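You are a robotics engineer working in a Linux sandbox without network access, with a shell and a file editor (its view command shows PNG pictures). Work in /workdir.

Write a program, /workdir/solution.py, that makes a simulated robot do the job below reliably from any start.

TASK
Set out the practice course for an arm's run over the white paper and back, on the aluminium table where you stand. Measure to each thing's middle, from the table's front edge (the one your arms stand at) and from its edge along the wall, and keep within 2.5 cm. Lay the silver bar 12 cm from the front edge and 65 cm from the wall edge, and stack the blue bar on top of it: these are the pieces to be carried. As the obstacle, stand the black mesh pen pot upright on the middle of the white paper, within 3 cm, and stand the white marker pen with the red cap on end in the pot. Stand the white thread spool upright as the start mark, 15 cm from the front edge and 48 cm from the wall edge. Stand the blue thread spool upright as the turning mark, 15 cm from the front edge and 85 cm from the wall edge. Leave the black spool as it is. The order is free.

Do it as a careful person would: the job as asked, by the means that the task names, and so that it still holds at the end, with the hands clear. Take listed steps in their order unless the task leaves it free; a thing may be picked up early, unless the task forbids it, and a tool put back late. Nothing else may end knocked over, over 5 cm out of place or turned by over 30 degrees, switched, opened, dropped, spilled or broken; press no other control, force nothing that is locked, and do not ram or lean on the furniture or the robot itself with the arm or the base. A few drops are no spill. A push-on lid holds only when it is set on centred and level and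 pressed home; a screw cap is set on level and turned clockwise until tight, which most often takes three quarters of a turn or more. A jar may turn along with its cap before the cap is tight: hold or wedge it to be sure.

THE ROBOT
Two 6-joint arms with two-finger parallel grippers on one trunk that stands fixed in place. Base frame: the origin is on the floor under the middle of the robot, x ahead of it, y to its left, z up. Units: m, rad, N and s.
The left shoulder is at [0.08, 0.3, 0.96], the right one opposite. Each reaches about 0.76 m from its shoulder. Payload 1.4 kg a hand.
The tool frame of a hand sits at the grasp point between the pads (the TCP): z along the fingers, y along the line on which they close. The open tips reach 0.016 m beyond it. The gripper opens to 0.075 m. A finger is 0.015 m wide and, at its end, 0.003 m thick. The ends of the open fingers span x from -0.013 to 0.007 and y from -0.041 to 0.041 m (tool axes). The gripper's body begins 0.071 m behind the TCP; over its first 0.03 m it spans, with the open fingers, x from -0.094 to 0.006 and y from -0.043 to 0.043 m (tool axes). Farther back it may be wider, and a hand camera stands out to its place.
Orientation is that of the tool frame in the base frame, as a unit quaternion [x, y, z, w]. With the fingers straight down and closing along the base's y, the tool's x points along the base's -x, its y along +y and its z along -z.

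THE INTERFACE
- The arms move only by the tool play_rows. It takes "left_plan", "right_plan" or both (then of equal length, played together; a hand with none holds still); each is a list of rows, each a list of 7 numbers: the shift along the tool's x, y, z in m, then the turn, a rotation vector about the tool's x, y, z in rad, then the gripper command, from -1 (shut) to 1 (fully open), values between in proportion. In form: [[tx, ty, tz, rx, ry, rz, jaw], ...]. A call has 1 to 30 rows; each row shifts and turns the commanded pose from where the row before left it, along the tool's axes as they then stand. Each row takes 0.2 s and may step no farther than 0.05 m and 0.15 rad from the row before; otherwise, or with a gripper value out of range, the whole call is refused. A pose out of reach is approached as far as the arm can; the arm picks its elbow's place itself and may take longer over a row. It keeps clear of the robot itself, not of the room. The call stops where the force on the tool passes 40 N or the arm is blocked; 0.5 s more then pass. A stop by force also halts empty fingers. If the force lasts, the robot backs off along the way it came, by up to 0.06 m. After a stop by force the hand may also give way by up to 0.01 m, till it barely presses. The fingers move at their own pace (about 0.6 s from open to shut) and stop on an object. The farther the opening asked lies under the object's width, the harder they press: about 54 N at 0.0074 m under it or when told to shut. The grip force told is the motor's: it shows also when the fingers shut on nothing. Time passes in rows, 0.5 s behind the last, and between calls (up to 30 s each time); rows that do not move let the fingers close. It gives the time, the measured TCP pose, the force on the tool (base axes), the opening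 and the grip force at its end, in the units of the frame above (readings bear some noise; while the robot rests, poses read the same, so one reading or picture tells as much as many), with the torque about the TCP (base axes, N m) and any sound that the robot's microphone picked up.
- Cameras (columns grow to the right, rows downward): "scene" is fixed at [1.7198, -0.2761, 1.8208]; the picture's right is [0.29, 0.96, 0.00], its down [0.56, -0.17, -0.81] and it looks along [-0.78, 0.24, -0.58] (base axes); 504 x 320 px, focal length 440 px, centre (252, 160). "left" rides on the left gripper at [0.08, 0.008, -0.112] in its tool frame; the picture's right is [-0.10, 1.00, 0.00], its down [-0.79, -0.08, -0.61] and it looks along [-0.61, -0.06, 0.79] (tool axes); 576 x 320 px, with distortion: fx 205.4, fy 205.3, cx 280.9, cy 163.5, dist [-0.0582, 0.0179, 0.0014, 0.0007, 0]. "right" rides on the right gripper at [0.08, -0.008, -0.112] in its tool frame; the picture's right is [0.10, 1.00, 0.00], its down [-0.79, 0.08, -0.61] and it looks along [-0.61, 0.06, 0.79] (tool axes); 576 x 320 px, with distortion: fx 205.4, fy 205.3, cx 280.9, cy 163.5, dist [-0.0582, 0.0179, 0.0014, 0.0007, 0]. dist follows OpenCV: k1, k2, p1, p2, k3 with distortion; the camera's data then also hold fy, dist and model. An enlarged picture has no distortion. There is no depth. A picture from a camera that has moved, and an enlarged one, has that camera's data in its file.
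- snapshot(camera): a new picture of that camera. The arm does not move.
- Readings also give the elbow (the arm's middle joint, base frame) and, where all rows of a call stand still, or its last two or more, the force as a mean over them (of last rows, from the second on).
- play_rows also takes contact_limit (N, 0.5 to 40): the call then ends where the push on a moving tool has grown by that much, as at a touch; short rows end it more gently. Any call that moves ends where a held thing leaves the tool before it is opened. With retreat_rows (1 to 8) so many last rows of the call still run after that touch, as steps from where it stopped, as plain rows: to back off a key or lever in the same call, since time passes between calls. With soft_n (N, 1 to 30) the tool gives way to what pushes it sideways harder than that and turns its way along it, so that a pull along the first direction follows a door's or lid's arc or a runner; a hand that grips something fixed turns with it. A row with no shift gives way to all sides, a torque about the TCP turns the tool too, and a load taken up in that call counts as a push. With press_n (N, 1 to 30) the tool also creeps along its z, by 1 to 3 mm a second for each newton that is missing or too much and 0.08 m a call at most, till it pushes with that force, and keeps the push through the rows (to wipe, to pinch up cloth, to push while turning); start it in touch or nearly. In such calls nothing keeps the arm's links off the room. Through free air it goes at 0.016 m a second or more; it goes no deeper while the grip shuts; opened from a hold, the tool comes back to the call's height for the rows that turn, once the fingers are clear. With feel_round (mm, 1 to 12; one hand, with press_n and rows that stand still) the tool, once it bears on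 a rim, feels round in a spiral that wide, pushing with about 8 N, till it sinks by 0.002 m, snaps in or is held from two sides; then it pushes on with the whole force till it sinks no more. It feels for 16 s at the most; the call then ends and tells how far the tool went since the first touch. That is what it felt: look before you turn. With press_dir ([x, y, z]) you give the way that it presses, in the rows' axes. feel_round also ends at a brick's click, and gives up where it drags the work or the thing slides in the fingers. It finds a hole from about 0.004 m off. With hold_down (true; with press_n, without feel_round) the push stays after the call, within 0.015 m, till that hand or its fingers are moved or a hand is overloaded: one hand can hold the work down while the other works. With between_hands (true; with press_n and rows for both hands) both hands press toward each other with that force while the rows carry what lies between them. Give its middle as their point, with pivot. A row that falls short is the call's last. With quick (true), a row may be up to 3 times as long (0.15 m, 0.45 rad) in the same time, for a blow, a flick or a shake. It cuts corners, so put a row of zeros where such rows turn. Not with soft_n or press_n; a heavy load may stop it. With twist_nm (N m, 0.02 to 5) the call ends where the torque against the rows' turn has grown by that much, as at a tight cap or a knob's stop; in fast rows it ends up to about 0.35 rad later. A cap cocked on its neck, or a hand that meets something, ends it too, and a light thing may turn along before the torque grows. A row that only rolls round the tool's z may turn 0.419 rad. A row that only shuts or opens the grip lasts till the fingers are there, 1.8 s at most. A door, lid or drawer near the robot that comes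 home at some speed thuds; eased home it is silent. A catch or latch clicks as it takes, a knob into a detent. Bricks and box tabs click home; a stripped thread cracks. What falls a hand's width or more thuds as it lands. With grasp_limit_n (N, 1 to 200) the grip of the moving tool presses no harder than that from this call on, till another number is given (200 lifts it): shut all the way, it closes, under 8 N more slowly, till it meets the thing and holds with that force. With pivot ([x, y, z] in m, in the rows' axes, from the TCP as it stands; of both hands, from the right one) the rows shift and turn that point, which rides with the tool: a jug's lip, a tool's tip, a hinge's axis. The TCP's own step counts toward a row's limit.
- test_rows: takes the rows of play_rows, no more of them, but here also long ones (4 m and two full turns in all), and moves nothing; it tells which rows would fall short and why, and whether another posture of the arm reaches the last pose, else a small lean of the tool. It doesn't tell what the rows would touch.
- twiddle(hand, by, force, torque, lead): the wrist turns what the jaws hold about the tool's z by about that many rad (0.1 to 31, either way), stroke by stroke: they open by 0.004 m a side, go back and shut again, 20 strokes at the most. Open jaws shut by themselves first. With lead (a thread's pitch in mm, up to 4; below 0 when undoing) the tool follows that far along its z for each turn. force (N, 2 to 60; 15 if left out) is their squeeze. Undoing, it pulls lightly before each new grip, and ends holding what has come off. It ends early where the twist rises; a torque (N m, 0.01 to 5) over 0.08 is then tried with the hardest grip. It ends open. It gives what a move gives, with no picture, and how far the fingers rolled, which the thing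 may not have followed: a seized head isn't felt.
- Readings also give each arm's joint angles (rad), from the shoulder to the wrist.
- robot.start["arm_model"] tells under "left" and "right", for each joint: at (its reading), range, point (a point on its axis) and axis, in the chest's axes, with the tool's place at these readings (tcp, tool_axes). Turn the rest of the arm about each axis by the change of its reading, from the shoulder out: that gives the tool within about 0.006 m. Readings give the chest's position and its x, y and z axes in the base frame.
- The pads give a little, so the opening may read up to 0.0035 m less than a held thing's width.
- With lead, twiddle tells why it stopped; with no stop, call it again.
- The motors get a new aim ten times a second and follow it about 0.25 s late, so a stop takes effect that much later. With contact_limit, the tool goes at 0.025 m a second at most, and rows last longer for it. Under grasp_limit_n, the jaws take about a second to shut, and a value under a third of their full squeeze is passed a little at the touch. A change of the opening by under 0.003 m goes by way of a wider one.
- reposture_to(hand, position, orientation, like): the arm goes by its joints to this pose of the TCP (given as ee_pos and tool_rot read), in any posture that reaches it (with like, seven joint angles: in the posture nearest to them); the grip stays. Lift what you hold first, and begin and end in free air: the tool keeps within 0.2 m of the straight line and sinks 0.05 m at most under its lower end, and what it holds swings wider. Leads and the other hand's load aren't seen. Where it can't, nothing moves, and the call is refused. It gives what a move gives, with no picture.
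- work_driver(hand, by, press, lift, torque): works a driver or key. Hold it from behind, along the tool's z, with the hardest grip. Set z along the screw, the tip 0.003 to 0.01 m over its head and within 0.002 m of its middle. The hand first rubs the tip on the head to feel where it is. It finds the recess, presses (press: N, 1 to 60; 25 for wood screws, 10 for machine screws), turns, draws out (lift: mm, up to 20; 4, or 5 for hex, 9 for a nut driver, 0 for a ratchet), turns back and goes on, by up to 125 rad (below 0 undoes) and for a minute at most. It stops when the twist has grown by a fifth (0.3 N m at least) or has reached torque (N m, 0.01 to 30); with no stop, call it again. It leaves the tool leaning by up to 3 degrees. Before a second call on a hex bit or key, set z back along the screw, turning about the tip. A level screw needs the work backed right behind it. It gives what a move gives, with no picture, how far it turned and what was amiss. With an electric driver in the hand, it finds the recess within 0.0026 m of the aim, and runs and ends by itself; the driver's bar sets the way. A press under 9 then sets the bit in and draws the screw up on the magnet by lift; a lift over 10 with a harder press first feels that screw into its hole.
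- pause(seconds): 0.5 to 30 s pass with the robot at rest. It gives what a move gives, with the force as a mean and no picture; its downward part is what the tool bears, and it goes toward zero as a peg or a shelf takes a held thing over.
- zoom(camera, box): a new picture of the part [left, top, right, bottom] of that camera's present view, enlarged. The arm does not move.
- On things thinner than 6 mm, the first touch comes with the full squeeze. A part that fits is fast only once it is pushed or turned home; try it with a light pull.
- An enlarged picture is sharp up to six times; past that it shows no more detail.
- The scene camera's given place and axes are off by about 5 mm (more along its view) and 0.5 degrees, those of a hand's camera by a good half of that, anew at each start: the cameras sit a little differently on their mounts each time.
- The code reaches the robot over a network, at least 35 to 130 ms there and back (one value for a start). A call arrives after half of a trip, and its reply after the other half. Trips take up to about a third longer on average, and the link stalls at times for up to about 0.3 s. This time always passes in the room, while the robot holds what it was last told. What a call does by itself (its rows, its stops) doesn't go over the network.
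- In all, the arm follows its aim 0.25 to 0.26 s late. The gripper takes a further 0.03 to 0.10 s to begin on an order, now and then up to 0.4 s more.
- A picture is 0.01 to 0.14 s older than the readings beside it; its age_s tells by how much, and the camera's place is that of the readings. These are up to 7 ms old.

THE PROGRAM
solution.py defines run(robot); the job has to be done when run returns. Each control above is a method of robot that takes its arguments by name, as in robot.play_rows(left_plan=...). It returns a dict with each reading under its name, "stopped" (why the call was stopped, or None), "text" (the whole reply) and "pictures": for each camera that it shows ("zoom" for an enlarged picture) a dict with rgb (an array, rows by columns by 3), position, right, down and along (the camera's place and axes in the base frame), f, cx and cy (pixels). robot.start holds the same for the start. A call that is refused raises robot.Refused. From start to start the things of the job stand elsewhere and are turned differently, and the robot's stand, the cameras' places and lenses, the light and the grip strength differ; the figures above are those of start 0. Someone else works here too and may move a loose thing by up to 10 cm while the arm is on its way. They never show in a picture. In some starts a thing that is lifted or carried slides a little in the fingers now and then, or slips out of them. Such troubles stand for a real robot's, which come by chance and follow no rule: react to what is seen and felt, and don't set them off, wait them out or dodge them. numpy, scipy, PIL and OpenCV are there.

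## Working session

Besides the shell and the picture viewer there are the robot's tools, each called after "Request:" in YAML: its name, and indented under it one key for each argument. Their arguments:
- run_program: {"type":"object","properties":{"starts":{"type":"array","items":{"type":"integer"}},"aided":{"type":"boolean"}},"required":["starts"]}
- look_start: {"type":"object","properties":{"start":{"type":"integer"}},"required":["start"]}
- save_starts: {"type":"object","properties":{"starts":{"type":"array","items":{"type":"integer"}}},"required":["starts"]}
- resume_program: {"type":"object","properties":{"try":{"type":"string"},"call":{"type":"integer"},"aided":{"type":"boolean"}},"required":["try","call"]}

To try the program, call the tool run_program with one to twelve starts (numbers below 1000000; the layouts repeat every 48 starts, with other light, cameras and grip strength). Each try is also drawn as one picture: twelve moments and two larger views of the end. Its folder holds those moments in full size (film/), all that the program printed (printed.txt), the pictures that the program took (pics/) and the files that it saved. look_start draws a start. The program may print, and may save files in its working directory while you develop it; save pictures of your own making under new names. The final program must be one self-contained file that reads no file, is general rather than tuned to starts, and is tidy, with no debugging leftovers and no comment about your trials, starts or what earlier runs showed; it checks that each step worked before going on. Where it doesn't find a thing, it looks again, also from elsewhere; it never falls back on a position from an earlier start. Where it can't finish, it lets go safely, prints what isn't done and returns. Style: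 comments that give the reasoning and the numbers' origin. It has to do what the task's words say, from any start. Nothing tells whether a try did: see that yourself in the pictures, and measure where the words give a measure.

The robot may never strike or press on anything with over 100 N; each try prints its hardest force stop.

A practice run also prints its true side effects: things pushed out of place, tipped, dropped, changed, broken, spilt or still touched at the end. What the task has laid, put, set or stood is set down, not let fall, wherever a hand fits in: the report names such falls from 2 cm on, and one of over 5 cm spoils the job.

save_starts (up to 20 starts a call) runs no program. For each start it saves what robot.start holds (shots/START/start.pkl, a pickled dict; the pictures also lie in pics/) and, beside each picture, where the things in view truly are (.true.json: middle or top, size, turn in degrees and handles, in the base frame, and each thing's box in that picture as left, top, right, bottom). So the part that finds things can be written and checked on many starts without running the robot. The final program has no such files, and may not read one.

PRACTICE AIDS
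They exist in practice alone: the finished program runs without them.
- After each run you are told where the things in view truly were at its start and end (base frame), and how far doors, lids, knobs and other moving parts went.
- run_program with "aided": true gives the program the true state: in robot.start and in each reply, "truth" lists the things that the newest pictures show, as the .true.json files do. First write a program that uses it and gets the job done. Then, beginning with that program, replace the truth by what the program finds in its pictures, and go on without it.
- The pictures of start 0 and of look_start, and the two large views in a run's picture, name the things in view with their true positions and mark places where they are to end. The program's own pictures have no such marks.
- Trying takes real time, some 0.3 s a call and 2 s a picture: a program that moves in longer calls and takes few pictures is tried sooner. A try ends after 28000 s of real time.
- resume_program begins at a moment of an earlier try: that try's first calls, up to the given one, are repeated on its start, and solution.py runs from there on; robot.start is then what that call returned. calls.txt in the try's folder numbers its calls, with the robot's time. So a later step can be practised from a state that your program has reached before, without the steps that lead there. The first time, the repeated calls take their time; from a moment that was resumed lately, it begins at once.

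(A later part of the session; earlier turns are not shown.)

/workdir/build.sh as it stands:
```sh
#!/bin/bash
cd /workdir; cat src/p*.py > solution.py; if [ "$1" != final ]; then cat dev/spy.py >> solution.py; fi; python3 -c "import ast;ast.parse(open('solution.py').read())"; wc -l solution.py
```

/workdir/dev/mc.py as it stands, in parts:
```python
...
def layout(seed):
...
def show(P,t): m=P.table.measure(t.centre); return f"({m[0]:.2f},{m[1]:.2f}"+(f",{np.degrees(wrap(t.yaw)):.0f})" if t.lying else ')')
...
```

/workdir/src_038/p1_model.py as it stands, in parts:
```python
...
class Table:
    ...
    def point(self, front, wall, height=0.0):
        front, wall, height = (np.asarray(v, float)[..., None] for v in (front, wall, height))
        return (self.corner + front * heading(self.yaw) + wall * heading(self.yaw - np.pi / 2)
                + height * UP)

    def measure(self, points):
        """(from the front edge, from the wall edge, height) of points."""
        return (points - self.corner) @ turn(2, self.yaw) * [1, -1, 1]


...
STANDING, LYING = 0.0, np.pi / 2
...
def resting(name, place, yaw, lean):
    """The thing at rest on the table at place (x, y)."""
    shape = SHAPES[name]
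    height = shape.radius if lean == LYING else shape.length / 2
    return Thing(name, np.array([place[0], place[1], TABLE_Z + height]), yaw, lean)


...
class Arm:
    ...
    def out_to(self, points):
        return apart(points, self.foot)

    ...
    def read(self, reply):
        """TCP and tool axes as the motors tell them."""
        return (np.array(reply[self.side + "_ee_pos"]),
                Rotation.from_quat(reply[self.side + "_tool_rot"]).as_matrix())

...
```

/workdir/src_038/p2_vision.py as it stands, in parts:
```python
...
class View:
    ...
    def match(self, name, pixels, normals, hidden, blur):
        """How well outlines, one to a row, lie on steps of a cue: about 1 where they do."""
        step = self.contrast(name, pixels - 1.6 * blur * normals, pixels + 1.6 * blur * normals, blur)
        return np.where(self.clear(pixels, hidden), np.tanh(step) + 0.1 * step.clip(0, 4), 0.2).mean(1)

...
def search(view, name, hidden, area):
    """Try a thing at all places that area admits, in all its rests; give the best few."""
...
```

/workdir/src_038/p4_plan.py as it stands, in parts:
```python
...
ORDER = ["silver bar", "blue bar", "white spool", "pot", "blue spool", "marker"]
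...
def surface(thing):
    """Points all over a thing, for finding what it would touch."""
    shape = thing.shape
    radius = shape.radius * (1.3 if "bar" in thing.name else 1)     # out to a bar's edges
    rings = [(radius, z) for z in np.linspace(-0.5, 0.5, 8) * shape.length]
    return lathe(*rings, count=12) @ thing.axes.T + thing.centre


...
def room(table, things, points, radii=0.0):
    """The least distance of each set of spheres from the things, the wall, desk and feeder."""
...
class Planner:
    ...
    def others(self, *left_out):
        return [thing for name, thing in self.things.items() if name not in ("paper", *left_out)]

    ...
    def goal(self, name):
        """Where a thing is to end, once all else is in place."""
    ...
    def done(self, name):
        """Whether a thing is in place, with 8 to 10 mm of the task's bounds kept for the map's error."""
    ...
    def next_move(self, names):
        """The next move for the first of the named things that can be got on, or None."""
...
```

```bash
cd /workdir; grep -n "PEEK\|LOWERED\|Look\|MOVE" runs/042_start543/dbg.txt | cut -c1-160; cat src/p3_calib.py
```

```text
16:#32 MOVE 1s left marker(0.091,0.360,45) -> marker(0.357,0.629,lean0) tilt 10/90 way 2 h25
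26:  #49 PEEK gripped off(ahead,side,up) [-1.3  0.2  1.8] {'yaw': 43.0, 'tilt': 2, 'foot_top_z': [0.85, 0.868]}
41:  #70 PEEK above off(ahead,side,up) [-1.1  0.6  1. ] {'yaw': 44.0, 'tilt': 3, 'foot_top_z': [0.871, 0.897]}
49:  #77 LOWERED -3.6
50:  #78 PEEK lowered off(ahead,side,up) [-0.5  0.2  2.3] {'yaw': 44.0, 'tilt': 1, 'foot_top_z': [0.849, 0.869]}
57:Looking again: no longer where it was: marker
74:#115 MOVE 1s left marker(0.091,0.361,44) -> marker(0.357,0.629,lean0) tilt 15/95 way 2 h25
86:  #134 PEEK gripped off(ahead,side,up) [-0.1  0.1 -0.2] {'yaw': 42.0, 'tilt': 1, 'foot_top_z': [0.85, 0.868]}
92:  #152 PEEK above off(ahead,side,up) [-1.1  1.   1.7] {'yaw': -17.0, 'tilt': 80, 'foot_top_z': [0.995, 1.131]}
111:  #170 LOWERED -1.7
112:  #177 PEEK lowered off(ahead,side,up) [ 0.7 -0.4  2.3] {'yaw': -14.0, 'tilt': 82, 'foot_top_z': [0.854, 0.99]}


# ---------------------------------------------------------------------------- calibration

MID_REACH = np.array([0.0, 0.6, 1.5, 1.0, np.pi / 2, 0.0])

# The errors to be expected, after the robot's description.  The scene camera: 0.5 degrees and
# 5 mm, more along its view.  An arm: its joints (2 to 6 degrees in all, most of it in the
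# wrist), its shift, and its camera on the mount, which is half as far off as the scene camera.
SCENE_SPREAD = np.r_[[0.5 * DEG] * 3, 0.006, 0.006, 0.012]
ARM_SPREAD = np.r_[np.array([0.5, 0.6, 1.3, 2.0, 1.5, 2.5]) * DEG, [0.03] * 3,
                   [0.3 * DEG] * 3, [0.003] * 3]


def slide_edges(view, thing, hidden, reach):
    """Like find_edges for a camera that is far off: slide the outline over the picture whole."""
    if not view.in_front(thing.corners()):
        return None
    traces = [(cue, *view.traced(corners, count // 2)) for cue, corners, count in thing.parts()]
    shifts = grid(*[np.arange(-reach, reach + 1, 2.0)] * 2)
    scores = np.mean([view.match(cue, pixels + shifts[:, None], normals, hidden, 1.5)
                      for cue, _, pixels, normals in traces], 0)
    points, pixels, normals = (np.vstack([trace[i] for trace in traces]) for i in (1, 2, 3))
    pixels = pixels + shifts[scores.argmax()]
    return Edges((points - thing.centre) @ thing.axes, pixels, normals, scores.max(),
                 view.clear(pixels, hidden).mean())


def adjust(scene, hands, arms, things, sightings, tolerance):
    """Fit the scene camera, the arms' errors and the things' places to all sightings at once.

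    A sighting is (view, name, edges).  Edges that stay more than about tolerance pixels off
    lose their say, so that a wrong match or a thing that has been moved does no harm.
    """
    names = list(things)
    seen = {view: [(names.index(name), edges) for other, name, edges in sightings if other is view]
            for view in [scene] + hands}
    spread = np.r_[SCENE_SPREAD, ARM_SPREAD, ARM_SPREAD, [0.05, 0.05, 0.2] * len(names)]

    def unpack(scaled):
        values = scaled * spread
        place, axes = scene.given
        cameras = {scene: (place + axes @ values[3:6], axes @ rotation(values[:3]))}
        errors = {arm: np.split(row, [6, 9]) for arm, row in zip(arms, values[6:36].reshape(2, -1))}
        cameras.update({view: view.camera(*errors[view.arm]) for view in hands})
        return cameras, errors, [things[name].shifted(*step)
                                 for name, step in zip(names, values[36:].reshape(-1, 3))]

    def residuals(scaled):
        cameras, errors, moved = unpack(scaled)
        frames = [(thing.axes.T, thing.centre) for thing in moved]
        misfits = []
        for view, found in seen.items():
            if found:
                points = np.vstack([edges.points @ frames[i][0] + frames[i][1] for i, edges in found])
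                off = view.pixels(points, *cameras[view]) - np.vstack([e.pixels for _, e in found])
                misfits.append((off * np.vstack([e.normals for _, e in found])).sum(1))
        misfit = np.concatenate(misfits) / tolerance
        # However the joints are off, the fingertips are within 3 mm of their reading at mid reach.
        tips = [arm.forward(MID_REACH + errors[arm][0])[0] + errors[arm][1] - arm.forward(MID_REACH)[0]
                for arm in arms]
        # Neighbouring edges share their errors, so each counts for less than one.
        return np.r_[0.3 * np.sign(misfit) * np.sqrt(np.log1p(misfit ** 2)),
                     np.ravel(tips) / 0.003, scaled]

    place, axes = scene.given
    start = np.r_[Rotation.from_matrix(axes.T @ scene.axes).as_rotvec(), (scene.place - place) @ axes,
                  np.ravel([np.r_[arm.offsets, arm.shift, arm.mount] for arm in arms]),
                  np.zeros(3 * len(names))]
    cameras, errors, moved = unpack(least_squares(residuals, start / spread, max_nfev=12).x)
    for view, (place, axes) in cameras.items():
        view.place, view.axes = place, axes
    for arm in arms:
        arm.offsets, arm.shift, arm.mount = errors[arm]
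    return dict(zip(names, moved))


def calibrate(scene, hands, arms, things):
    """Bring all pictures to agree, from coarse to fine.  Gives the things and the sightings."""
    # At first a thing may show 50 pixels off: 5 degrees of the hand and 35 mm of the map.
    for reach, tolerance in ((50, 12), (20, 5), (6, 2), (3, 1.2)):
        sightings = []
        for view in [scene] + hands:
            for name, thing in things.items():
                if reach < 10 or view is scene:
                    others = [other for other in things.values() if other is not thing]
                    edges = find_edges(view, thing, view.hidden_by(others, thing), min(reach, 4))
                    good = edges.support > 0.5 and edges.visible > 0.25
                else:
                    edges = slide_edges(view, thing, view.blind, reach)
                    good = edges and edges.support > 0.7 and edges.visible > 0.6
                if good:
                    sightings.append((view, name, edges))
        things = adjust(scene, hands, arms, things, sightings, tolerance)
    return things, sightings


def edge_profile(view, hidden, table, across, offsets, span):
    """How strong a step the picture shows along lines parallel to an edge of the table.

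    across is 0 for the front edge and 1 for the wall edge; the lines lie offsets inside it and
    run over span.  Steps are averaged over 20 mm with their sign, to calm the grain, and are
    capped, so that a short bright thing counts for less than a long faint edge.
    """
    along = np.arange(*span, 0.02)[:, None] + np.arange(0, 0.02, 0.004)
    sides = []
    for shift in (-0.003, 0.003):
        pair = [offsets[:, None, None] + shift, along]
        sides.append(view.pixels(table.point(pair[across], pair[1 - across])))
    clear = (view.clear(sides[0], hidden) & view.clear(sides[1], hidden)).all(-1)
    step = (sample(view.cue("any"), sides[0]) - sample(view.cue("any"), sides[1])).mean(2)
    strength = np.linalg.norm(step, axis=-1).clip(0, 0.12)
    return (strength * clear).sum(1) / np.maximum(clear.sum(1), 5)


def first_crest(offsets, profile):
    """The innermost edge in a profile that runs outward: the table top itself is plain."""
    risen = np.flatnonzero(profile > max(0.025, 0.45 * profile.max()))
    if len(risen) == 0 or risen[0] == 0:
        return None
    crest = np.s_[risen[0]:risen[0] + 10]
    return np.average(offsets[crest], weights=(profile[crest] / profile[crest].max()) ** 4)


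def find_table(corner_view, scene, things):
    """The table's front and wall edges, or None if the corner is not to be seen.

    The left hand's camera looks at the corner from the same side every time and finds both
    edges safely.  The scene camera, which shares its errors with the map, then sharpens them.
    """
    table = Table(np.array([0.34, 0.72, TABLE_Z]), 0.0)    # the middle of the range searched
    for view, reach, spans in ((corner_view, 0.15, [(0.1, 0.4), (0.04, 0.24)]),
                               (scene, 0.022, [(0.05, 1.1), (0.02, 0.24)])):
        offsets = np.arange(reach, -reach, -0.001)
        for across, span in enumerate(spans):
            hidden = view.hidden_by(things.values())
            if view is scene:
                for box in feeder_corners(table):
                    view.cover(hidden, box, 0)
            turns = np.arange(-2, 2.1, 0.1) * DEG if view is scene and across == 0 else [0.0]
            turned = [replace(table, yaw=table.yaw + angle) for angle in turns]
            profiles = [edge_profile(view, hidden, each, across, offsets, span) for each in turned]
            best = np.argmax([np.sum(profile ** 4) for profile in profiles])
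            offset = first_crest(offsets, profiles[best])
            if offset is not None:
                table = replace(turned[best], corner=turned[best].point(*np.eye(2)[across] * offset))
            elif view is corner_view:
                return None
    return table
```

```bash
cd /workdir && ./build.sh final && cp solution.py sol_final_043.py && cp -r src src_043 && (python3 -m pyflakes solution.py 2>&1 | head); grep -n "open(\|truth\|pickle\|start[0-9]\|imwrite" solution.py; grep -n "print(" solution.py; python3 -c "
for s in (1200,1249,1298,1347,1396,1445): print(s,s%48)"
```

```text
1904 solution.py
python3.13: No module named pyflakes
1888:                print("Looking again:", hitch)
1902:        print("Stopped:", hitch)
1904:    print("Not in place: " + ", ".join(undone) if undone else "The course is set out.")
1200 0
1249 1
1298 2
1347 3
1396 4
1445 5
```

Request:
run_program:
  starts: [44,45,46,47,14,43,1200,1249,1298,1347,1396,1445]

```text
start 44: the program ran to its end; ended at 435 s after 370 calls; force stops 0; side effects: none; picture: runs/043_start44/film.png
truly, at the start (base frame, m): raw aluminium bar middle [0.667, -0.01, 0.863], turned -88.0 degrees; aluminium table top top [0.822, 0.046, 0.85], turned -90.0 degrees; finished anodised bar middle [0.64, 0.251, 0.862], turned 65.0 degrees; pen pot middle [0.579, -0.254, 0.899], turned 171.0 degrees; sheet of paper middle [0.668, 0.002, 0.85]; marker pen middle [0.426, 0.153, 0.859], turned -59.0 degrees; part-used thread spool middle [0.391, -0.11, 0.895], turned 128.0 degrees; part-used thread spool middle [0.443, -0.3, 0.895], turned 151.0 degrees; thread spool middle [0.597, 0.395, 0.895], turned -90.0 degrees; computer plug middle [0.38, -0.65, 0.838], turned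 -90.0 degrees; power lead middle [0.586, -0.651, 0.836]
truly, at the end (base frame, m): raw aluminium bar middle [0.425, -0.005, 0.862], turned -90.0 degrees; aluminium table top top [0.822, 0.046, 0.85], turned -90.0 degrees; finished anodised bar middle [0.427, -0.004, 0.887], turned 90.0 degrees; pen pot middle [0.667, 0.005, 0.899], turned -141.0 degrees; sheet of paper middle [0.66, -0.002, 0.85]; marker pen middle [0.677, -0.001, 0.919], turned -24.0 degrees; part-used thread spool middle [0.459, 0.165, 0.895], turned 161.0 degrees; part-used thread spool middle [0.456, -0.206, 0.895], turned 164.0 degrees; computer plug middle [0.38, -0.65, 0.838], turned -90.0 degrees
truly, parts that move: main switch turns from 0 (shut) to 90 (open) degrees: 90 at the start, 90 to 90 on the way, 90 at the end; feeder ram slides from 0 (shut) to 124 (open) mm: 0 at the start, 0 to 0 on the way, 0 at the end
The course is set out.

start 45: the program ran to its end; ended at 566 s after 463 calls; force stops 0; side effects: none; picture: runs/043_start45/film.png
truly, at the start (base frame, m): raw aluminium bar middle [0.674, 0.0, 0.863], turned -88.0 degrees; aluminium table top top [0.822, 0.046, 0.85], turned -90.0 degrees; finished anodised bar middle [0.583, 0.294, 0.862], turned 134.0 degrees; pen pot middle [0.565, -0.264, 0.899], turned -91.0 degrees; sheet of paper middle [0.668, 0.002, 0.85]; marker pen middle [0.36, 0.06, 0.859], turned 122.0 degrees; part-used thread spool middle [0.433, -0.167, 0.895], turned 79.0 degrees; part-used thread spool middle [0.483, -0.347, 0.895], turned -90.0 degrees; thread spool middle [0.597, 0.395, 0.895], turned -90.0 degrees; main switch middle [0.22, 0.48, 0.748], turned to 90.0 degrees (shut 0.0, open 90.0)
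truly, at the end (base frame, m): raw aluminium bar middle [0.431, 0.0, 0.862], turned -91.0 degrees; aluminium table top top [0.822, 0.046, 0.85], turned -90.0 degrees; finished anodised bar middle [0.431, -0.001, 0.887], turned 90.0 degrees; pen pot middle [0.669, 0.001, 0.899], turned -85.0 degrees; sheet of paper middle [0.67, -0.007, 0.85]; marker pen middle [0.673, 0.0, 0.922], turned -21.0 degrees; part-used thread spool middle [0.461, 0.166, 0.895], turned 103.0 degrees; part-used thread spool middle [0.459, -0.202, 0.895], turned -69.0 degrees; main switch middle [0.22, 0.48, 0.748], turned to 90.0 degrees (shut 0.0, open 90.0); computer plug middle [0.38, -0.65, 0.838], turned -90.0 degrees
truly, parts that move: main switch turns from 0 (shut) to 90 (open) degrees: 90 at the start, 90 to 90 on the way, 90 at the end; feeder ram slides from 0 (shut) to 124 (open) mm: 0 at the start, 0 to 0 on the way, 0 at the end
Looking again: the white spool did not come to stand where it should
The course is set out.

start 46: the program ran to its end; ended at 373 s after 295 calls; force stops 0; side effects: pen pot tipped; picture: runs/043_start46/film.png
truly, at the start (base frame, m): raw aluminium bar middle [0.671, -0.003, 0.863], turned -87.0 degrees; aluminium table top top [0.822, 0.046, 0.85], turned -90.0 degrees; finished anodised bar middle [0.553, 0.209, 0.862], turned 84.0 degrees; pen pot middle [0.467, -0.245, 0.899], turned 11.0 degrees; sheet of paper middle [0.668, 0.002, 0.85]; marker pen middle [0.398, 0.217, 0.859], turned 51.0 degrees; part-used thread spool middle [0.408, -0.147, 0.895], turned 110.0 degrees; part-used thread spool middle [0.441, -0.34, 0.895], turned 119.0 degrees; thread spool middle [0.597, 0.395, 0.895], turned -90.0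 degrees; computer plug middle [0.38, -0.65, 0.838], turned -90.0 degrees
truly, at the end (base frame, m): raw aluminium bar middle [0.432, -0.002, 0.862], turned -89.0 degrees; aluminium table top top [0.822, 0.046, 0.85], turned -90.0 degrees; finished anodised bar middle [0.432, -0.003, 0.887], turned 90.0 degrees; pen pot middle [0.513, -0.115, 0.89], turned 96.0 degrees; sheet of paper middle [0.663, -0.007, 0.85]; marker pen middle [0.398, 0.217, 0.859], turned 51.0 degrees; part-used thread spool middle [0.458, 0.165, 0.895], turned 145.0 degrees; part-used thread spool middle [0.458, -0.206, 0.895], turned -177.0 degrees; computer plug middle [0.38, -0.65, 0.838], turned -90.0 degrees
truly, parts that move: main switch turns from 0 (shut) to 90 (open) degrees: 90 at the start, 90 to 90 on the way, 90 at the end
Looking again: the right arm was stopped: stopped in row 15 (right hand): the held thing left the tool; the commanded pose is now the measured one
Not in place: pot, marker

start 47: the program ran to its end; ended at 573 s after 438 calls; force stops 0; side effects: none; picture: runs/043_start47/film.png
truly, at the start (base frame, m): raw aluminium bar middle [0.715, 0.09, 0.863], turned -87.0 degrees; aluminium table top top [0.871, 0.146, 0.85], turned -90.0 degrees; finished anodised bar middle [0.674, 0.371, 0.862], turned 87.0 degrees; pen pot middle [0.753, -0.086, 0.899], turned 98.0 degrees; sheet of paper middle [0.718, 0.102, 0.85]; marker pen middle [0.444, 0.193, 0.859], turned -14.0 degrees; part-used thread spool middle [0.495, -0.128, 0.895], turned 12.0 degrees; part-used thread spool middle [0.544, -0.202, 0.895], turned 165.0 degrees; computer plug middle [0.43, -0.55, 0.838], turned -90.0 degrees; thread spool middle [0.647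, 0.495, 0.895], turned -90.0 degrees; power lead middle [0.636, -0.551, 0.836]; keyboard lead middle [0.674, -0.603, 0.82]
truly, at the end (base frame, m): raw aluminium bar middle [0.483, 0.091, 0.862], turned -90.0 degrees; aluminium table top top [0.871, 0.146, 0.85], turned -90.0 degrees; finished anodised bar middle [0.487, 0.09, 0.887], turned 90.0 degrees; pen pot middle [0.709, 0.118, 0.899], turned 140.0 degrees; sheet of paper middle [0.697, 0.109, 0.85]; marker pen middle [0.722, 0.114, 0.919], turned -16.0 degrees; part-used thread spool middle [0.515, 0.265, 0.895], turned 73.0 degrees; part-used thread spool middle [0.507, -0.104, 0.895], turned 177.0 degrees; computer plug middle [0.43, -0.55, 0.838], turned -90.0 degrees
truly, parts that move: main switch turns from 0 (shut) to 90 (open) degrees: 90 at the start, 90 to 90 on the way, 90 at the end; feeder ram slides from 0 (shut) to 124 (open) mm: 0 at the start, 0 to 0 on the way, 0 at the end
Looking again: no longer where it was: white spool
The course is set out.

start 14: the simulator could not run this start; take another

start 43: the simulator could not run this start; take another

start 1200: the program ran to its end; ended at 623 s after 558 calls; force stops 0; side effects: none; picture: runs/043_start1200/film.png
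truly, at the start (base frame, m): raw aluminium bar middle [0.712, 0.091, 0.863], turned -88.0 degrees; aluminium table top top [0.871, 0.146, 0.85], turned -90.0 degrees; finished anodised bar middle [0.688, 0.397, 0.862], turned 64.0 degrees; pen pot middle [0.743, -0.13, 0.899], turned 177.0 degrees; sheet of paper middle [0.718, 0.102, 0.85]; marker pen middle [0.501, 0.274, 0.859], turned -155.0 degrees; part-used thread spool middle [0.464, -0.03, 0.895], turned 70.0 degrees; part-used thread spool middle [0.479, -0.347, 0.895], turned 0.0 degrees; computer plug middle [0.43, -0.55, 0.838], turned -90.0 degrees; thread spool middle [0.647, 0.495, 0.895], turned -90.0 degrees; main switch middle [0.27, 0.58, 0.748], turned to 90.0 degrees (shut 0.0, open 90.0); power lead middle [0.636, -0.551, 0.836]
truly, at the end (base frame, m): raw aluminium bar middle [0.484, 0.095, 0.862], turned -89.0 degrees; aluminium table top top [0.871, 0.146, 0.85], turned -90.0 degrees; finished anodised bar middle [0.487, 0.093, 0.887], turned 91.0 degrees; pen pot middle [0.713, 0.106, 0.899], turned 171.0 degrees; sheet of paper middle [0.717, 0.089, 0.85]; marker pen middle [0.727, 0.102, 0.919], turned -16.0 degrees; part-used thread spool middle [0.508, 0.268, 0.895], turned 105.0 degrees; part-used thread spool middle [0.508, -0.102, 0.895], turned 31.0 degrees; main switch middle [0.27, 0.58, 0.748], turned to 90.0 degrees (shut 0.0, open 90.0); computer plug middle [0.43, -0.55, 0.838], turned -90.0 degrees
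truly, parts that move: main switch turns from 0 (shut) to 90 (open) degrees: 90 at the start, 90 to 90 on the way, 90 at the end; feeder ram slides from 0 (shut) to 124 (open) mm: 0 at the start, 0 to 0 on the way, 0 at the end
Looking again: the fingers closed to 0.000 m on the marker
The course is set out.

start 1249: the program ran to its end; ended at 474 s after 383 calls; force stops 0; side effects: none; picture: runs/043_start1249/film.png
truly, at the start (base frame, m): raw aluminium bar middle [0.667, 0.05, 0.863], turned -87.0 degrees; aluminium table top top [0.822, 0.096, 0.85], turned -90.0 degrees; finished anodised bar middle [0.544, 0.287, 0.862], turned 40.0 degrees; pen pot middle [0.598, -0.197, 0.899], turned -89.0 degrees; sheet of paper middle [0.668, 0.052, 0.85]; marker pen middle [0.381, 0.201, 0.859], turned -148.0 degrees; part-used thread spool middle [0.41, -0.114, 0.895], turned 13.0 degrees; part-used thread spool middle [0.468, -0.236, 0.895], turned -15.0 degrees; thread spool middle [0.597, 0.445, 0.895], turned -90.0 degrees; computer plug middle [0.38, -0.6, 0.838], turned -90.0 degrees; main switch middle [0.22, 0.53, 0.748], turned to 90.0 degrees (shut 0.0, open 90.0); power lead middle [0.586, -0.601, 0.836]
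truly, at the end (base frame, m): raw aluminium bar middle [0.432, 0.038, 0.862], turned -90.0 degrees; aluminium table top top [0.822, 0.096, 0.85], turned -90.0 degrees; finished anodised bar middle [0.431, 0.036, 0.887], turned 90.0 degrees; pen pot middle [0.67, 0.059, 0.899], turned -42.0 degrees; sheet of paper middle [0.664, 0.059, 0.85]; marker pen middle [0.683, 0.054, 0.919], turned -19.0 degrees; part-used thread spool middle [0.458, 0.21, 0.895], turned 50.0 degrees; part-used thread spool middle [0.459, -0.158, 0.895], turned -5.0 degrees; main switch middle [0.22, 0.53, 0.748], turned to 90.0 degrees (shut 0.0, open 90.0); computer plug middle [0.38, -0.6, 0.838], turned -90.0 degrees
truly, parts that move: main switch turns from 0 (shut) to 90 (open) degrees: 90 at the start, 90 to 90 on the way, 90 at the end
The course is set out.

start 1298: the program ran to its end; ended at 566 s after 475 calls; force stops 0; side effects: none; picture: runs/043_start1298/film.png
truly, at the start (base frame, m): raw aluminium bar middle [0.725, 0.096, 0.863], turned -88.0 degrees; aluminium table top top [0.871, 0.146, 0.85], turned -90.0 degrees; finished anodised bar middle [0.653, 0.359, 0.862], turned -56.0 degrees; pen pot middle [0.611, -0.151, 0.899], turned -7.0 degrees; sheet of paper middle [0.718, 0.102, 0.85]; marker pen middle [0.453, 0.109, 0.859], turned -127.0 degrees; part-used thread spool middle [0.497, -0.02, 0.895], turned 162.0 degrees; part-used thread spool middle [0.575, -0.255, 0.895], turned 141.0 degrees; computer plug middle [0.43, -0.55, 0.838], turned -90.0 degrees; thread spool middle [0.647, 0.495, 0.895], turned -90.0 degrees; power lead middle [0.636, -0.551, 0.836]; keyboard lead middle [0.674, -0.603, 0.82]
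truly, at the end (base frame, m): raw aluminium bar middle [0.479, 0.094, 0.862], turned -88.0 degrees; aluminium table top top [0.871, 0.146, 0.85], turned -90.0 degrees; finished anodised bar middle [0.479, 0.094, 0.887], turned -90.0 degrees; pen pot middle [0.721, 0.108, 0.899], turned -4.0 degrees; sheet of paper middle [0.719, 0.112, 0.85]; marker pen middle [0.731, 0.104, 0.919], turned -16.0 degrees; part-used thread spool middle [0.505, 0.262, 0.895], turned -167.0 degrees; part-used thread spool middle [0.509, -0.105, 0.895], turned 159.0 degrees; computer plug middle [0.43, -0.55, 0.838], turned -90.0 degrees
truly, parts that move: main switch turns from 0 (shut) to 90 (open) degrees: 90 at the start, 90 to 90 on the way, 90 at the end; feeder ram slides from 0 (shut) to 124 (open) mm: 0 at the start, 0 to 0 on the way, 0 at the end
Looking again: no longer where it was: blue bar
The course is set out.

start 1347: the program ran to its end; ended at 442 s after 442 calls; force stops 0; side effects: none; picture: runs/043_start1347/film.png
truly, at the start (base frame, m): raw aluminium bar middle [0.67, 0.096, 0.863], turned -87.0 degrees; aluminium table top top [0.822, 0.146, 0.85], turned -90.0 degrees; finished anodised bar middle [0.557, 0.392, 0.862], turned -83.0 degrees; pen pot middle [0.559, -0.186, 0.899], turned -172.0 degrees; sheet of paper middle [0.668, 0.102, 0.85]; marker pen middle [0.423, 0.233, 0.859], turned 70.0 degrees; part-used thread spool middle [0.432, -0.074, 0.895], turned 25.0 degrees; part-used thread spool middle [0.448, -0.351, 0.895], turned -12.0 degrees; computer plug middle [0.38, -0.55, 0.838], turned -90.0 degrees; thread spool middle [0.597, 0.495, 0.895], turned -90.0 degrees; power lead middle [0.586, -0.551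, 0.836]; keyboard lead middle [0.624, -0.603, 0.82]
truly, at the end (base frame, m): raw aluminium bar middle [0.431, 0.092, 0.862], turned -90.0 degrees; aluminium table top top [0.822, 0.146, 0.85], turned -90.0 degrees; finished anodised bar middle [0.436, 0.091, 0.887], turned -90.0 degrees; pen pot middle [0.671, 0.109, 0.899], turned -152.0 degrees; sheet of paper middle [0.67, 0.108, 0.85]; marker pen middle [0.682, 0.105, 0.919], turned -17.0 degrees; part-used thread spool middle [0.46, 0.264, 0.895], turned 66.0 degrees; part-used thread spool middle [0.458, -0.106, 0.895], turned 21.0 degrees; computer plug middle [0.38, -0.55, 0.838], turned -90.0 degrees
truly, parts that move: main switch turns from 0 (shut) to 90 (open) degrees: 90 at the start, 90 to 90 on the way, 90 at the end; feeder ram slides from 0 (shut) to 124 (open) mm: 0 at the start, 0 to 0 on the way, 0 at the end; escape key slides from 0 (shut) to 3 (open) mm: -0 at the start, -0 to -0 on the way, -0 at the end
The course is set out.

start 1396: the program ran to its end; ended at 687 s after 551 calls; force stops 0; side effects: none; picture: runs/043_start1396/film.png
truly, at the start (base frame, m): raw aluminium bar middle [0.679, 0.007, 0.863], turned -87.0 degrees; aluminium table top top [0.822, 0.046, 0.85], turned -90.0 degrees; finished anodised bar middle [0.558, 0.302, 0.862], turned 63.0 degrees; pen pot middle [0.724, -0.278, 0.899], turned 180.0 degrees; sheet of paper middle [0.668, 0.002, 0.85]; marker pen middle [0.396, 0.226, 0.859], turned -64.0 degrees; part-used thread spool middle [0.409, -0.186, 0.895], turned -156.0 degrees; part-used thread spool middle [0.476, -0.367, 0.895], turned -55.0 degrees; thread spool middle [0.597, 0.395, 0.895], turned -90.0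 degrees
truly, at the end (base frame, m): raw aluminium bar middle [0.429, -0.007, 0.862], turned -91.0 degrees; aluminium table top top [0.822, 0.046, 0.85], turned -90.0 degrees; finished anodised bar middle [0.429, -0.009, 0.887], turned 89.0 degrees; pen pot middle [0.676, -0.005, 0.899], turned -158.0 degrees; sheet of paper middle [0.667, -0.012, 0.85]; marker pen middle [0.688, -0.011, 0.919], turned -26.0 degrees; part-used thread spool middle [0.462, 0.162, 0.895], turned -121.0 degrees; part-used thread spool middle [0.46, -0.206, 0.895], turned -32.0 degrees; computer plug middle [0.38, -0.65, 0.838], turned -90.0 degrees
truly, parts that move: main switch turns from 0 (shut) to 90 (open) degrees: 90 at the start, 90 to 90 on the way, 90 at the end; feeder ram slides from 0 (shut) to 124 (open) mm: 0 at the start, 0 to 0 on the way, 0 at the end
Looking again: the fingers closed to 0.000 m on the blue bar
Looking again: no longer where it was: marker
The course is set out.

start 1445: the program ran to its end; ended at 455 s after 367 calls; force stops 0; side effects: none; picture: runs/043_start1445/film.png
truly, at the start (base frame, m): raw aluminium bar middle [0.676, 0.01, 0.863], turned -87.0 degrees; aluminium table top top [0.822, 0.046, 0.85], turned -90.0 degrees; finished anodised bar middle [0.575, 0.304, 0.862], turned 111.0 degrees; pen pot middle [0.643, -0.212, 0.899], turned -178.0 degrees; sheet of paper middle [0.668, 0.002, 0.85]; marker pen middle [0.427, 0.14, 0.859], turned 58.0 degrees; part-used thread spool middle [0.423, -0.143, 0.895], turned -49.0 degrees; part-used thread spool middle [0.442, -0.267, 0.895], turned -46.0 degrees; thread spool middle [0.597, 0.395, 0.895], turned -90.0 degrees; power lead middle [0.586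, -0.651, 0.836]
truly, at the end (base frame, m): raw aluminium bar middle [0.436, 0.0, 0.862], turned -91.0 degrees; aluminium table top top [0.822, 0.046, 0.85], turned -90.0 degrees; finished anodised bar middle [0.435, -0.001, 0.887], turned 90.0 degrees; pen pot middle [0.67, 0.01, 0.899], turned -138.0 degrees; sheet of paper middle [0.665, 0.009, 0.85]; marker pen middle [0.682, 0.005, 0.919], turned -16.0 degrees; part-used thread spool middle [0.462, 0.164, 0.895], turned -16.0 degrees; part-used thread spool middle [0.458, -0.206, 0.895], turned -38.0 degrees; computer plug middle [0.38, -0.65, 0.838], turned -90.0 degrees
truly, parts that move: main switch turns from 0 (shut) to 90 (open) degrees: 90 at the start, 90 to 90 on the way, 90 at the end; feeder ram slides from 0 (shut) to 124 (open) mm: 0 at the start, 0 to 0 on the way, 0 at the end
The course is set out.
```

View /workdir/runs/043_start46/film.png

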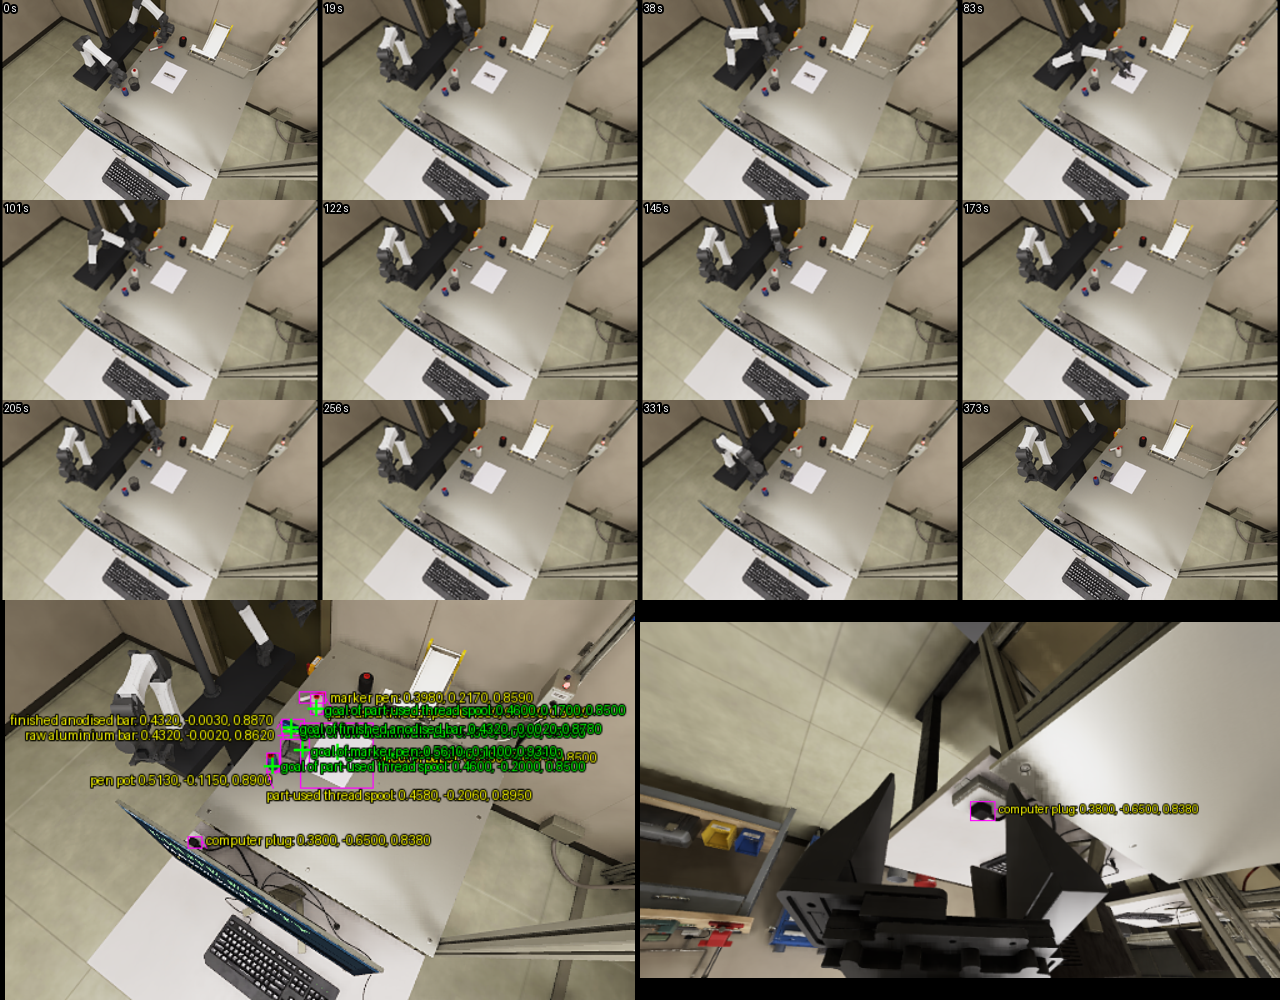

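```bash
cd /workdir; ls runs/043_start46 runs/043_start46/film; ls runs/043_start46/pics | wc -l; grep -v "zoom" runs/043_start46/calls.txt | tail -75 | cut -c1-110 | head -45; ls runs/043_start46/pics | tail -130 | grep png | tr '\n' ' '
```

```text
runs/043_start46:
calls.txt
film
film.png
pics
printed.txt
solution.py

runs/043_start46/film:
00_0s.png
01_19s.png
02_38s.png
03_83s.png
04_101s.png
05_122s.png
06_145s.png
07_173s.png
08_205s.png
09_256s.png
10_331s.png
11_373s.png
314
157 197.5 s play_rows
158 198.7 s play_rows
167 200.8 s play_rows
168 202.2 s play_rows
169 203.6 s play_rows
170 204.9 s play_rows
171 206.3 s play_rows
172 207.3 s play_rows
173 212.5 s play_rows
174 213.4 s play_rows
175 214.8 s play_rows
176 216.0 s play_rows
177 217.6 s play_rows
178 219.0 s play_rows
179 222.8 s play_rows
188 229.3 s play_rows
189 230.3 s play_rows
190 230.4 s snapshot
199 232.8 s play_rows
200 234.9 s play_rows
201 236.3 s play_rows
202 237.5 s play_rows
203 238.8 s play_rows
204 242.2 s play_rows
205 246.8 s play_rows
206 248.0 s play_rows
207 249.4 s play_rows
208 250.9 s play_rows
209 255.7 s play_rows
210 257.4 s play_rows
219 261.8 s play_rows
220 261.9 s snapshot
221 264.9 s play_rows
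222 264.9 s snapshot
223 267.5 s play_rows
224 267.6 s snapshot
225 270.4 s play_rows
226 270.4 s snapshot
227 273.6 s play_rows
228 273.7 s snapshot
229 278.1 s play_rows
230 281.6 s play_rows
231 281.7 s snapshot
232 284.5 s play_rows
233 284.5 s snapshot
209_zoom.png 210_zoom.png 211_zoom.png 212_zoom.png 213_zoom.png 217_right.png 218_zoom.png 219_zoom.png 220_zoom.png 221_zoom.png 222_zoom.png 223_zoom.png 224_zoom.png 225_zoom.png 240_zoom.png 241_zoom.png 242_zoom.png 243_zoom.png 244_zoom.png 245_zoom.png 246_zoom.png 247_zoom.png 249_left.png 251_left.png 253_left.png 256_left.png 258_left.png 261_right.png 263_right.png 266_right.png 268_right.png 270_right.png 272_zoom.png 273_zoom.png 274_zoom.png 275_zoom.png 276_zoom.png 277_zoom.png 278_zoom.png 279_zoom.png 283_right.png 284_zoom.png 285_zoom.png 286_zoom.png 287_zoom.png 288_zoom.png 289_zoom.png 290_zoom.png 291_zoom.png 301_zoom.png 302_zoom.png 303_zoom.png 304_zoom.png 305_zoom.png 306_zoom.png 307_zoom.png 308_zoom.png 322_zoom.png 323_zoom.png 324_zoom.png 325_zoom.png 326_zoom.png 327_zoom.png 328_zoom.png 329_zoom.png 
```

```bash
cd /workdir && cat dev/exp_drop.py; grep -h "^DROP\|DROP" runs/037*/dbg.txt | cut -c1-150 | head -45; cat > dev/t58.py <<'E'
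import glob,re
from collections import Counter
N=Counter()
for f in sorted(glob.glob('runs/0[123]*/dbg.txt')):
    if not re.match(r'runs/0(1[0234]|2[356]|3[0128])_',f): continue
    mv=None; slip=None
    for l in open(f):
        if ' MOVE ' in l: mv=re.search(r'(left|right) ([a-z ]+)\(',l)[2]; N[mv]+=1; ml=l.strip()
        if 'left the tool' in l and l.startswith('  #') and not slip: slip=l
        if ' MAP ' in l and slip:
            print(f.split('/')[1],mv,re.search(r'go (\[.*?\])',slip)[1],re.search(r'row \d+',slip)[0],ml.split(' ',4)[-1][:70],'=>',re.findall(mv+r'\(.*?\)',l)); slip=None
print(N)
E
python3 dev/t58.py
```

```text
def _work(self):
    self.get_bearings()
    P=self.planner = Planner(self.arms, self.table, self.things)
    def truth(arm):
        for cam in (arm.side,'scene'):
            r=self.call('snapshot',camera=cam)
            for t in r.get('truth',[]):
                if t['name']=='pen pot': return t
    t=truth(self.arms[1]); off=self.things['pot'].centre-np.array(t['centre']); off[2]=0
    g=np.random.default_rng(int(1e5*abs(off[0])))
    home=self.things['pot']
    for k in range(18):
        pot=self.things['pot']; others=P.others('pot')
        spot=home if home.away(pot)<0.06 or pot.lying else pot
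        move=P.routed(P.moves(pot,[home,pot],others),others)
        if not move: print('no move'); return
        arm=move.arm; _W['m']=move; h=(0.016,0.03,0.047)[(k+int(1e5*abs(off[0])))%3]
        try:
            self.openings[arm]=move.opening
            self.travel(arm,backed(move.grasp)); self.take_hold(move,move.grasp)
            self.reach(arm,move.lifted,CARRY,within=0.006)
            goal=move.grasp.copy(); goal[:2]=move.place[:2] if abs(move.place[3]-move.grasp[3])<.2 else goal[:2]
            self.reach(arm,arm.swung(goal,h),CREEP,within=0.004)
            a=truth(arm)
            self.call('play_rows',grasp_limit_n=1,**{arm.side+'_plan':[[0,0,0,0,0,0,-1]]*8})
            w=self.width(arm); how='limit'
            if self.holds(move):
                how='open'; self.set_fingers(arm,w+0.0035,w+0.0035,w+0.0035,w+.007,w+.007,w+.007)
            self.call('play_rows',grasp_limit_n=200,**{arm.side+'_plan':[[0,0,0,0,0,0,2*self.width(arm)/OPENING-1]]*5})
            b=truth(arm)
            print(f"#DROP h{1000*h:.0f} {how} w{1000*w:.1f} foot {a and a.get('foot_top_z')} tilt {a and a.get('tilt')} -> {b and b.get('tilt')} moved {1000*apart(np.array(a['centre']),np.array(b['centre'])) if a and b else -1:.0f}")
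        except Hitch as e: print('#hitch',e)
        self.openings[arm]=0.02; self.let_go(arm,move.opening)
        b=truth(arm)
        if not b or b['tilt']>20: print('#END',b and b['tilt']); return
        self.things['pot']=resting('pot',np.array(b['centre'])+off,0.,0.)
Worker.work=_work
#DROP h16 open w6.2 foot [0.864, 0.965] tilt 2 -> 0 moved 12
#DROP h30 open w8.1 foot [0.881, 0.989] tilt 6 -> 0 moved 14
#DROP h47 open w9.0 foot [0.896, 1.001] tilt 5 -> 0 moved 11
#DROP h16 open w8.0 foot [0.868, 0.97] tilt 2 -> 0 moved 15
#DROP h30 open w7.1 foot [0.877, 0.979] tilt 2 -> 0 moved 27
#DROP h47 open w6.5 foot [0.897, 1.004] tilt 6 -> 90 moved 108
#DROP h16 open w7.4 foot [0.863, 0.964] tilt 2 -> 0 moved 5
#DROP h30 open w5.8 foot [0.873, 0.983] tilt 7 -> 0 moved 15
#DROP h47 open w6.2 foot [0.894, 1.002] tilt 6 -> 90 moved 108
#DROP h16 open w6.0 foot [0.862, 0.963] tilt 2 -> 0 moved 14
#DROP h16 open w6.8 foot [0.867, 0.97] tilt 3 -> 0 moved 10
#DROP h30 open w6.9 foot [0.882, 0.986] tilt 3 -> 0 moved 14
#DROP h47 open w6.2 foot [0.894, 1.003] tilt 6 -> 0 moved 15
#DROP h16 open w7.2 foot [0.857, 0.96] tilt 3 -> 0 moved 8
#DROP h30 open w6.7 foot [0.884, 0.989] tilt 4 -> 0 moved 5
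#DROP h47 open w7.5 foot [0.894, 1.001] tilt 5 -> 90 moved 112
#DROP h47 open w4.7 foot [0.895, 1.001] tilt 5 -> 0 moved 8
#DROP h16 open w4.5 foot [0.864, 0.969] tilt 4 -> 0 moved 3
#DROP h30 open w5.9 foot [0.88, 0.984] tilt 4 -> 0 moved 18
#DROP h47 open w5.2 foot [0.894, 1.003] tilt 6 -> 90 moved 110
#DROP h47 open w5.8 foot [0.893, 0.999] tilt 6 -> 0 moved 22
#DROP h16 open w5.8 foot [0.863, 0.964] tilt 2 -> 0 moved 4
#DROP h30 open w6.4 foot [0.877, 0.981] tilt 3 -> 0 moved 19
#DROP h47 open w6.3 foot [0.895, 1.004] tilt 5 -> 0 moved 32
#DROP h16 open w6.6 foot [0.869, 0.973] tilt 3 -> 0 moved 3
#DROP h30 open w6.0 foot [0.882, 0.987] tilt 4 -> 0 moved 15
#DROP h47 open w5.4 foot [0.897, 1.003] tilt 6 -> 0 moved 38
#DROP h16 open w6.3 foot [0.866, 0.968] tilt 3 -> 0 moved 2
#DROP h30 open w5.4 foot [0.882, 0.987] tilt 4 -> 0 moved 22
#DROP h16 open w5.4 foot [0.869, 0.974] tilt 4 -> 0 moved 2
#DROP h30 open w4.7 foot [0.88, 0.987] tilt 5 -> 0 moved 1
#DROP h47 open w5.7 foot [0.893, 1.001] tilt 5 -> 0 moved 31
#DROP h16 open w5.4 foot [0.865, 0.967] tilt 3 -> 0 moved 5
#DROP h30 open w6.6 foot [0.879, 0.984] tilt 4 -> 0 moved 17
#DROP h47 open w6.0 foot [0.896, 1.002] tilt 6 -> 0 moved 9
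#DROP h16 open w5.3 foot [0.868, 0.973] tilt 4 -> 0 moved 5
#DROP h30 open w6.5 foot [0.882, 0.985] tilt 3 -> 0 moved 24
#DROP h47 open w7.4 foot [0.896, 1.003] tilt 7 -> 90 moved 111
010_start12 blue ba [0.488 0.402 0.949] row 3 blue ba(0.210,0.429,13) -> blue ba(0.122,0.652,180,top) tilt 10/10 way => ['blue ba(0.208,0.432,14)']
010_start4 blue ba [0.561 0.304 0.899] row 2 blue ba(0.250,0.345,153) -> blue ba(0.122,0.645,-179,top) tilt 45/45 w => ['blue ba(0.248,0.347,149)']
010_start9 marker [0.535 0.182 0.897] row 2 marker(0.174,0.579,19) -> marker(0.343,0.644,lean0) tilt 15/95 way 2 h => ['marker(0.173,0.586,20)']
012_start19 blue ba [0.492 0.118 0.924] row 1 blue ba(0.116,0.646,-1,top) -> blue ba(0.180,0.720,0) tilt 25/25 way 2 => ['blue ba(0.170,0.681,-0)']
012_start2 marker [0.414 0.237 0.896] row 2 marker(0.091,0.545,-46) -> marker(0.090,0.540,-45) tilt 50/50 way 1 h3 => ['marker(0.087,0.543,-47)']
013_start17 silver  [0.474 0.101 0.903] row 11 silver (0.356,0.661,-178) -> silver (0.120,0.650,0) tilt 55/55 way 1 h => ['silver (0.315,0.657,-171)']
013_start17 white s [0.487 0.031 0.985] row 6 white s(0.104,0.837) -> white s(0.150,0.480) tilt 30/30 way 4 h8 => ['white s(0.131,0.762)']
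013_start2 silver  [0.685 0.092 0.903] row 3 silver (0.366,0.644,-177) -> silver (0.120,0.650,0) tilt 55/55 way 1 h => ['silver (0.364,0.648,-179)']
014_start31 marker [0.497 0.388 0.897] row 2 marker(0.138,0.347,-9) -> marker(0.347,0.638,lean0) tilt 10/90 way 3 h => ['marker(0.134,0.345,-11)']
014_start5 blue ba [0.422 0.013 0.923] row 12 blue ba(0.267,0.340,22) -> blue ba(0.124,0.649,179,top) tilt 53/53 way => ['blue ba(0.236,0.414,36)']
023_start108 blue ba [0.605 0.396 0.899] row 1 blue ba(0.300,0.407,121) -> blue ba(0.150,0.540,0) tilt 40/40 way 1 h3 => ['blue ba(0.294,0.405,137)']
023_start117 silver  [0.659 0.06  0.897] row 1 silver (0.368,0.637,-177) -> silver (0.120,0.650,0) tilt 53/53 way 1 h => ['silver (0.354,0.665,176)']
023_start98 marker [0.577 0.294 1.024] row 12 marker(0.113,0.362,23) -> marker(0.346,0.634,lean0) tilt 15/95 way 2 h => ['marker(0.175,0.400,5)']
025_start210 pot [0.634 0.123 0.981] row 13 pot(0.371,0.901) -> pot(0.359,0.640) tilt 65/69 way 1 h3 => ['pot(0.346,0.738)']
026_start207 pot [ 0.696 -0.153  0.978] row 7 pot(0.341,0.987) -> pot(0.359,0.645) tilt 75/87 way 1 h3 => ['pot(0.345,0.973)']
026_start208 silver  [0.68  0.097 0.898] row 4 silver (0.369,0.642,-177) -> silver (0.120,0.650,0) tilt 53/53 way 1 h => ['silver (0.379,0.641,-174)']
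026_start211 pot [0.669 0.195 0.981] row 15 pot(0.350,0.838) -> pot(0.364,0.626) tilt 65/69 way 1 h3 => ['pot(0.357,0.636,104,lean90)']
026_start216 silver  [0.696 0.096 0.898] row 1 silver (0.362,0.650,-177) -> silver (0.120,0.650,0) tilt 53/53 way 1 h => ['silver (0.359,0.652,-178)']
030_start397 blue ba [0.57  0.363 0.9  ] row 7 blue ba(0.253,0.377,174) -> blue ba(0.125,0.655,-179,top) tilt 30/30 w => ['blue ba(0.253,0.378,174)']
030_start397 blue ba [0.569 0.362 0.899] row 7 blue ba(0.253,0.378,174) -> blue ba(0.125,0.655,-179,top) tilt 35/35 w => ['blue ba(0.250,0.391,170)']
031_start443 marker [0.481 0.43  0.897] row 3 marker(0.118,0.331,22) -> marker(0.365,0.636,lean0) tilt 15/95 way 4 h => ['marker(0.120,0.331,21)']
032_start480 pot [0.723 0.059 0.978] row 16 pot(0.385,0.878) -> pot(0.359,0.645) tilt 75/79 way 1 h3 => ['pot(0.383,0.744)']
032_start506 marker [0.592 0.468 0.974] row 12 marker(0.088,0.359,46) -> marker(0.352,0.645,lean0) tilt 15/95 way 2 h => ['marker(0.121,0.341,35)']
038_start538 pot [ 0.688 -0.065  0.978] row 1 pot(0.389,0.842) -> pot(0.359,0.638) tilt 72/72 way 1 h3 => ['pot(0.393,0.815)']
038_start541 blue ba [0.468 0.151 0.903] row 15 blue ba(0.253,0.382,175) -> blue ba(0.123,0.652,180,top) tilt 30/30 wa => ['blue ba(0.204,0.507,-4)']
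038_start544 marker [0.666 0.111 1.105] row 4 marker(0.118,0.271,45) -> marker(0.359,0.631,lean0) tilt 15/95 way 3 h => ['marker(0.478,0.567,153)']
Counter({'marker': 292, 'blue ba': 191, 'pot': 182, 'white s': 145, 'silver ': 137, 'blue sp': 130})
```

```bash
cd /workdir && cat > dev/t59.py <<'E'
"""which lying pots can be got on"""
exec(open("/workdir/dev/mc.py").read().split("\nif __name__")[0])
def lying(seed):
    P,g=layout(seed); T=P.things
    for n in ORDER[:3]: T[n]=P.goal(n)
    T['marker']=resting('marker',P.table.point(.1,.33),.6,LYING)
    while True:
        t=resting('pot',P.table.point(g.normal(.31,.08),g.normal(.76,.11)),g.uniform(-np.pi,np.pi),LYING)
        if room(P.table,P.others('pot'),surface(t))>.003 and P.table.measure(surface(t))[:,0].min()>0: break
    T['pot']=t
    return P
if __name__=='__main__':
  ok=0
  for seed in range(int(sys.argv[1]),int(sys.argv[2])):
    P=lying(seed); T=P.things; s=show(P,T['pot']); out=[]; t0=time.time(); r=P.arms[1].out_to(T['pot'].centre)
    for k in range(10):
        m=P.next_move(['pot']) if not P.done('pot') else None
        if m is None: break
        t=m.outcome; T[t.name]=t; out.append(f"{'~' if m.drags else ''}{m.arm.side[0]}:{t.name}{show(P,t)} t{np.degrees(m.grasp[4]):.0f}/{np.degrees(m.place[4]):.0f}")
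    ok+=P.done('pot')
    print(seed,'ok  ' if P.done('pot') else 'FAIL',s,f'r{r:.2f} {time.time()-t0:.0f}s',' | '.join(out),flush=True)
  print(ok)
E
(timeout 500 python3 dev/t59.py 0 12 > /tmp/a.txt &  timeout 500 python3 dev/t59.py 12 24 > /tmp/b.txt; wait); cat /tmp/a.txt /tmp/b.txt
```

```text
0 FAIL (0.34,0.87,-170) r0.68 43s 
1 FAIL (0.25,0.73,90) r0.54 23s 
2 FAIL (0.32,0.66,-55) r0.76 2s 
3 FAIL (0.39,0.74,-179) r0.78 111s 
4 FAIL (0.26,0.80,-132) r0.61 93s 
5 FAIL (0.35,0.75,-157) r0.72 106s 
6 FAIL (0.41,0.96,46) r0.67 2s 
12 FAIL (0.31,0.83,61) r0.64 2s 
13 FAIL (0.29,0.91,14) r0.62 2s 
14 FAIL (0.33,0.73,-28) r0.66 2s 
15 FAIL (0.30,0.59,168) r0.72 110s 
16 FAIL (0.30,0.78,97) r0.64 149s 
17 FAIL (0.31,0.84,-121) r0.65 69s 
18 FAIL (0.31,0.80,-135) r0.68 120s 
```

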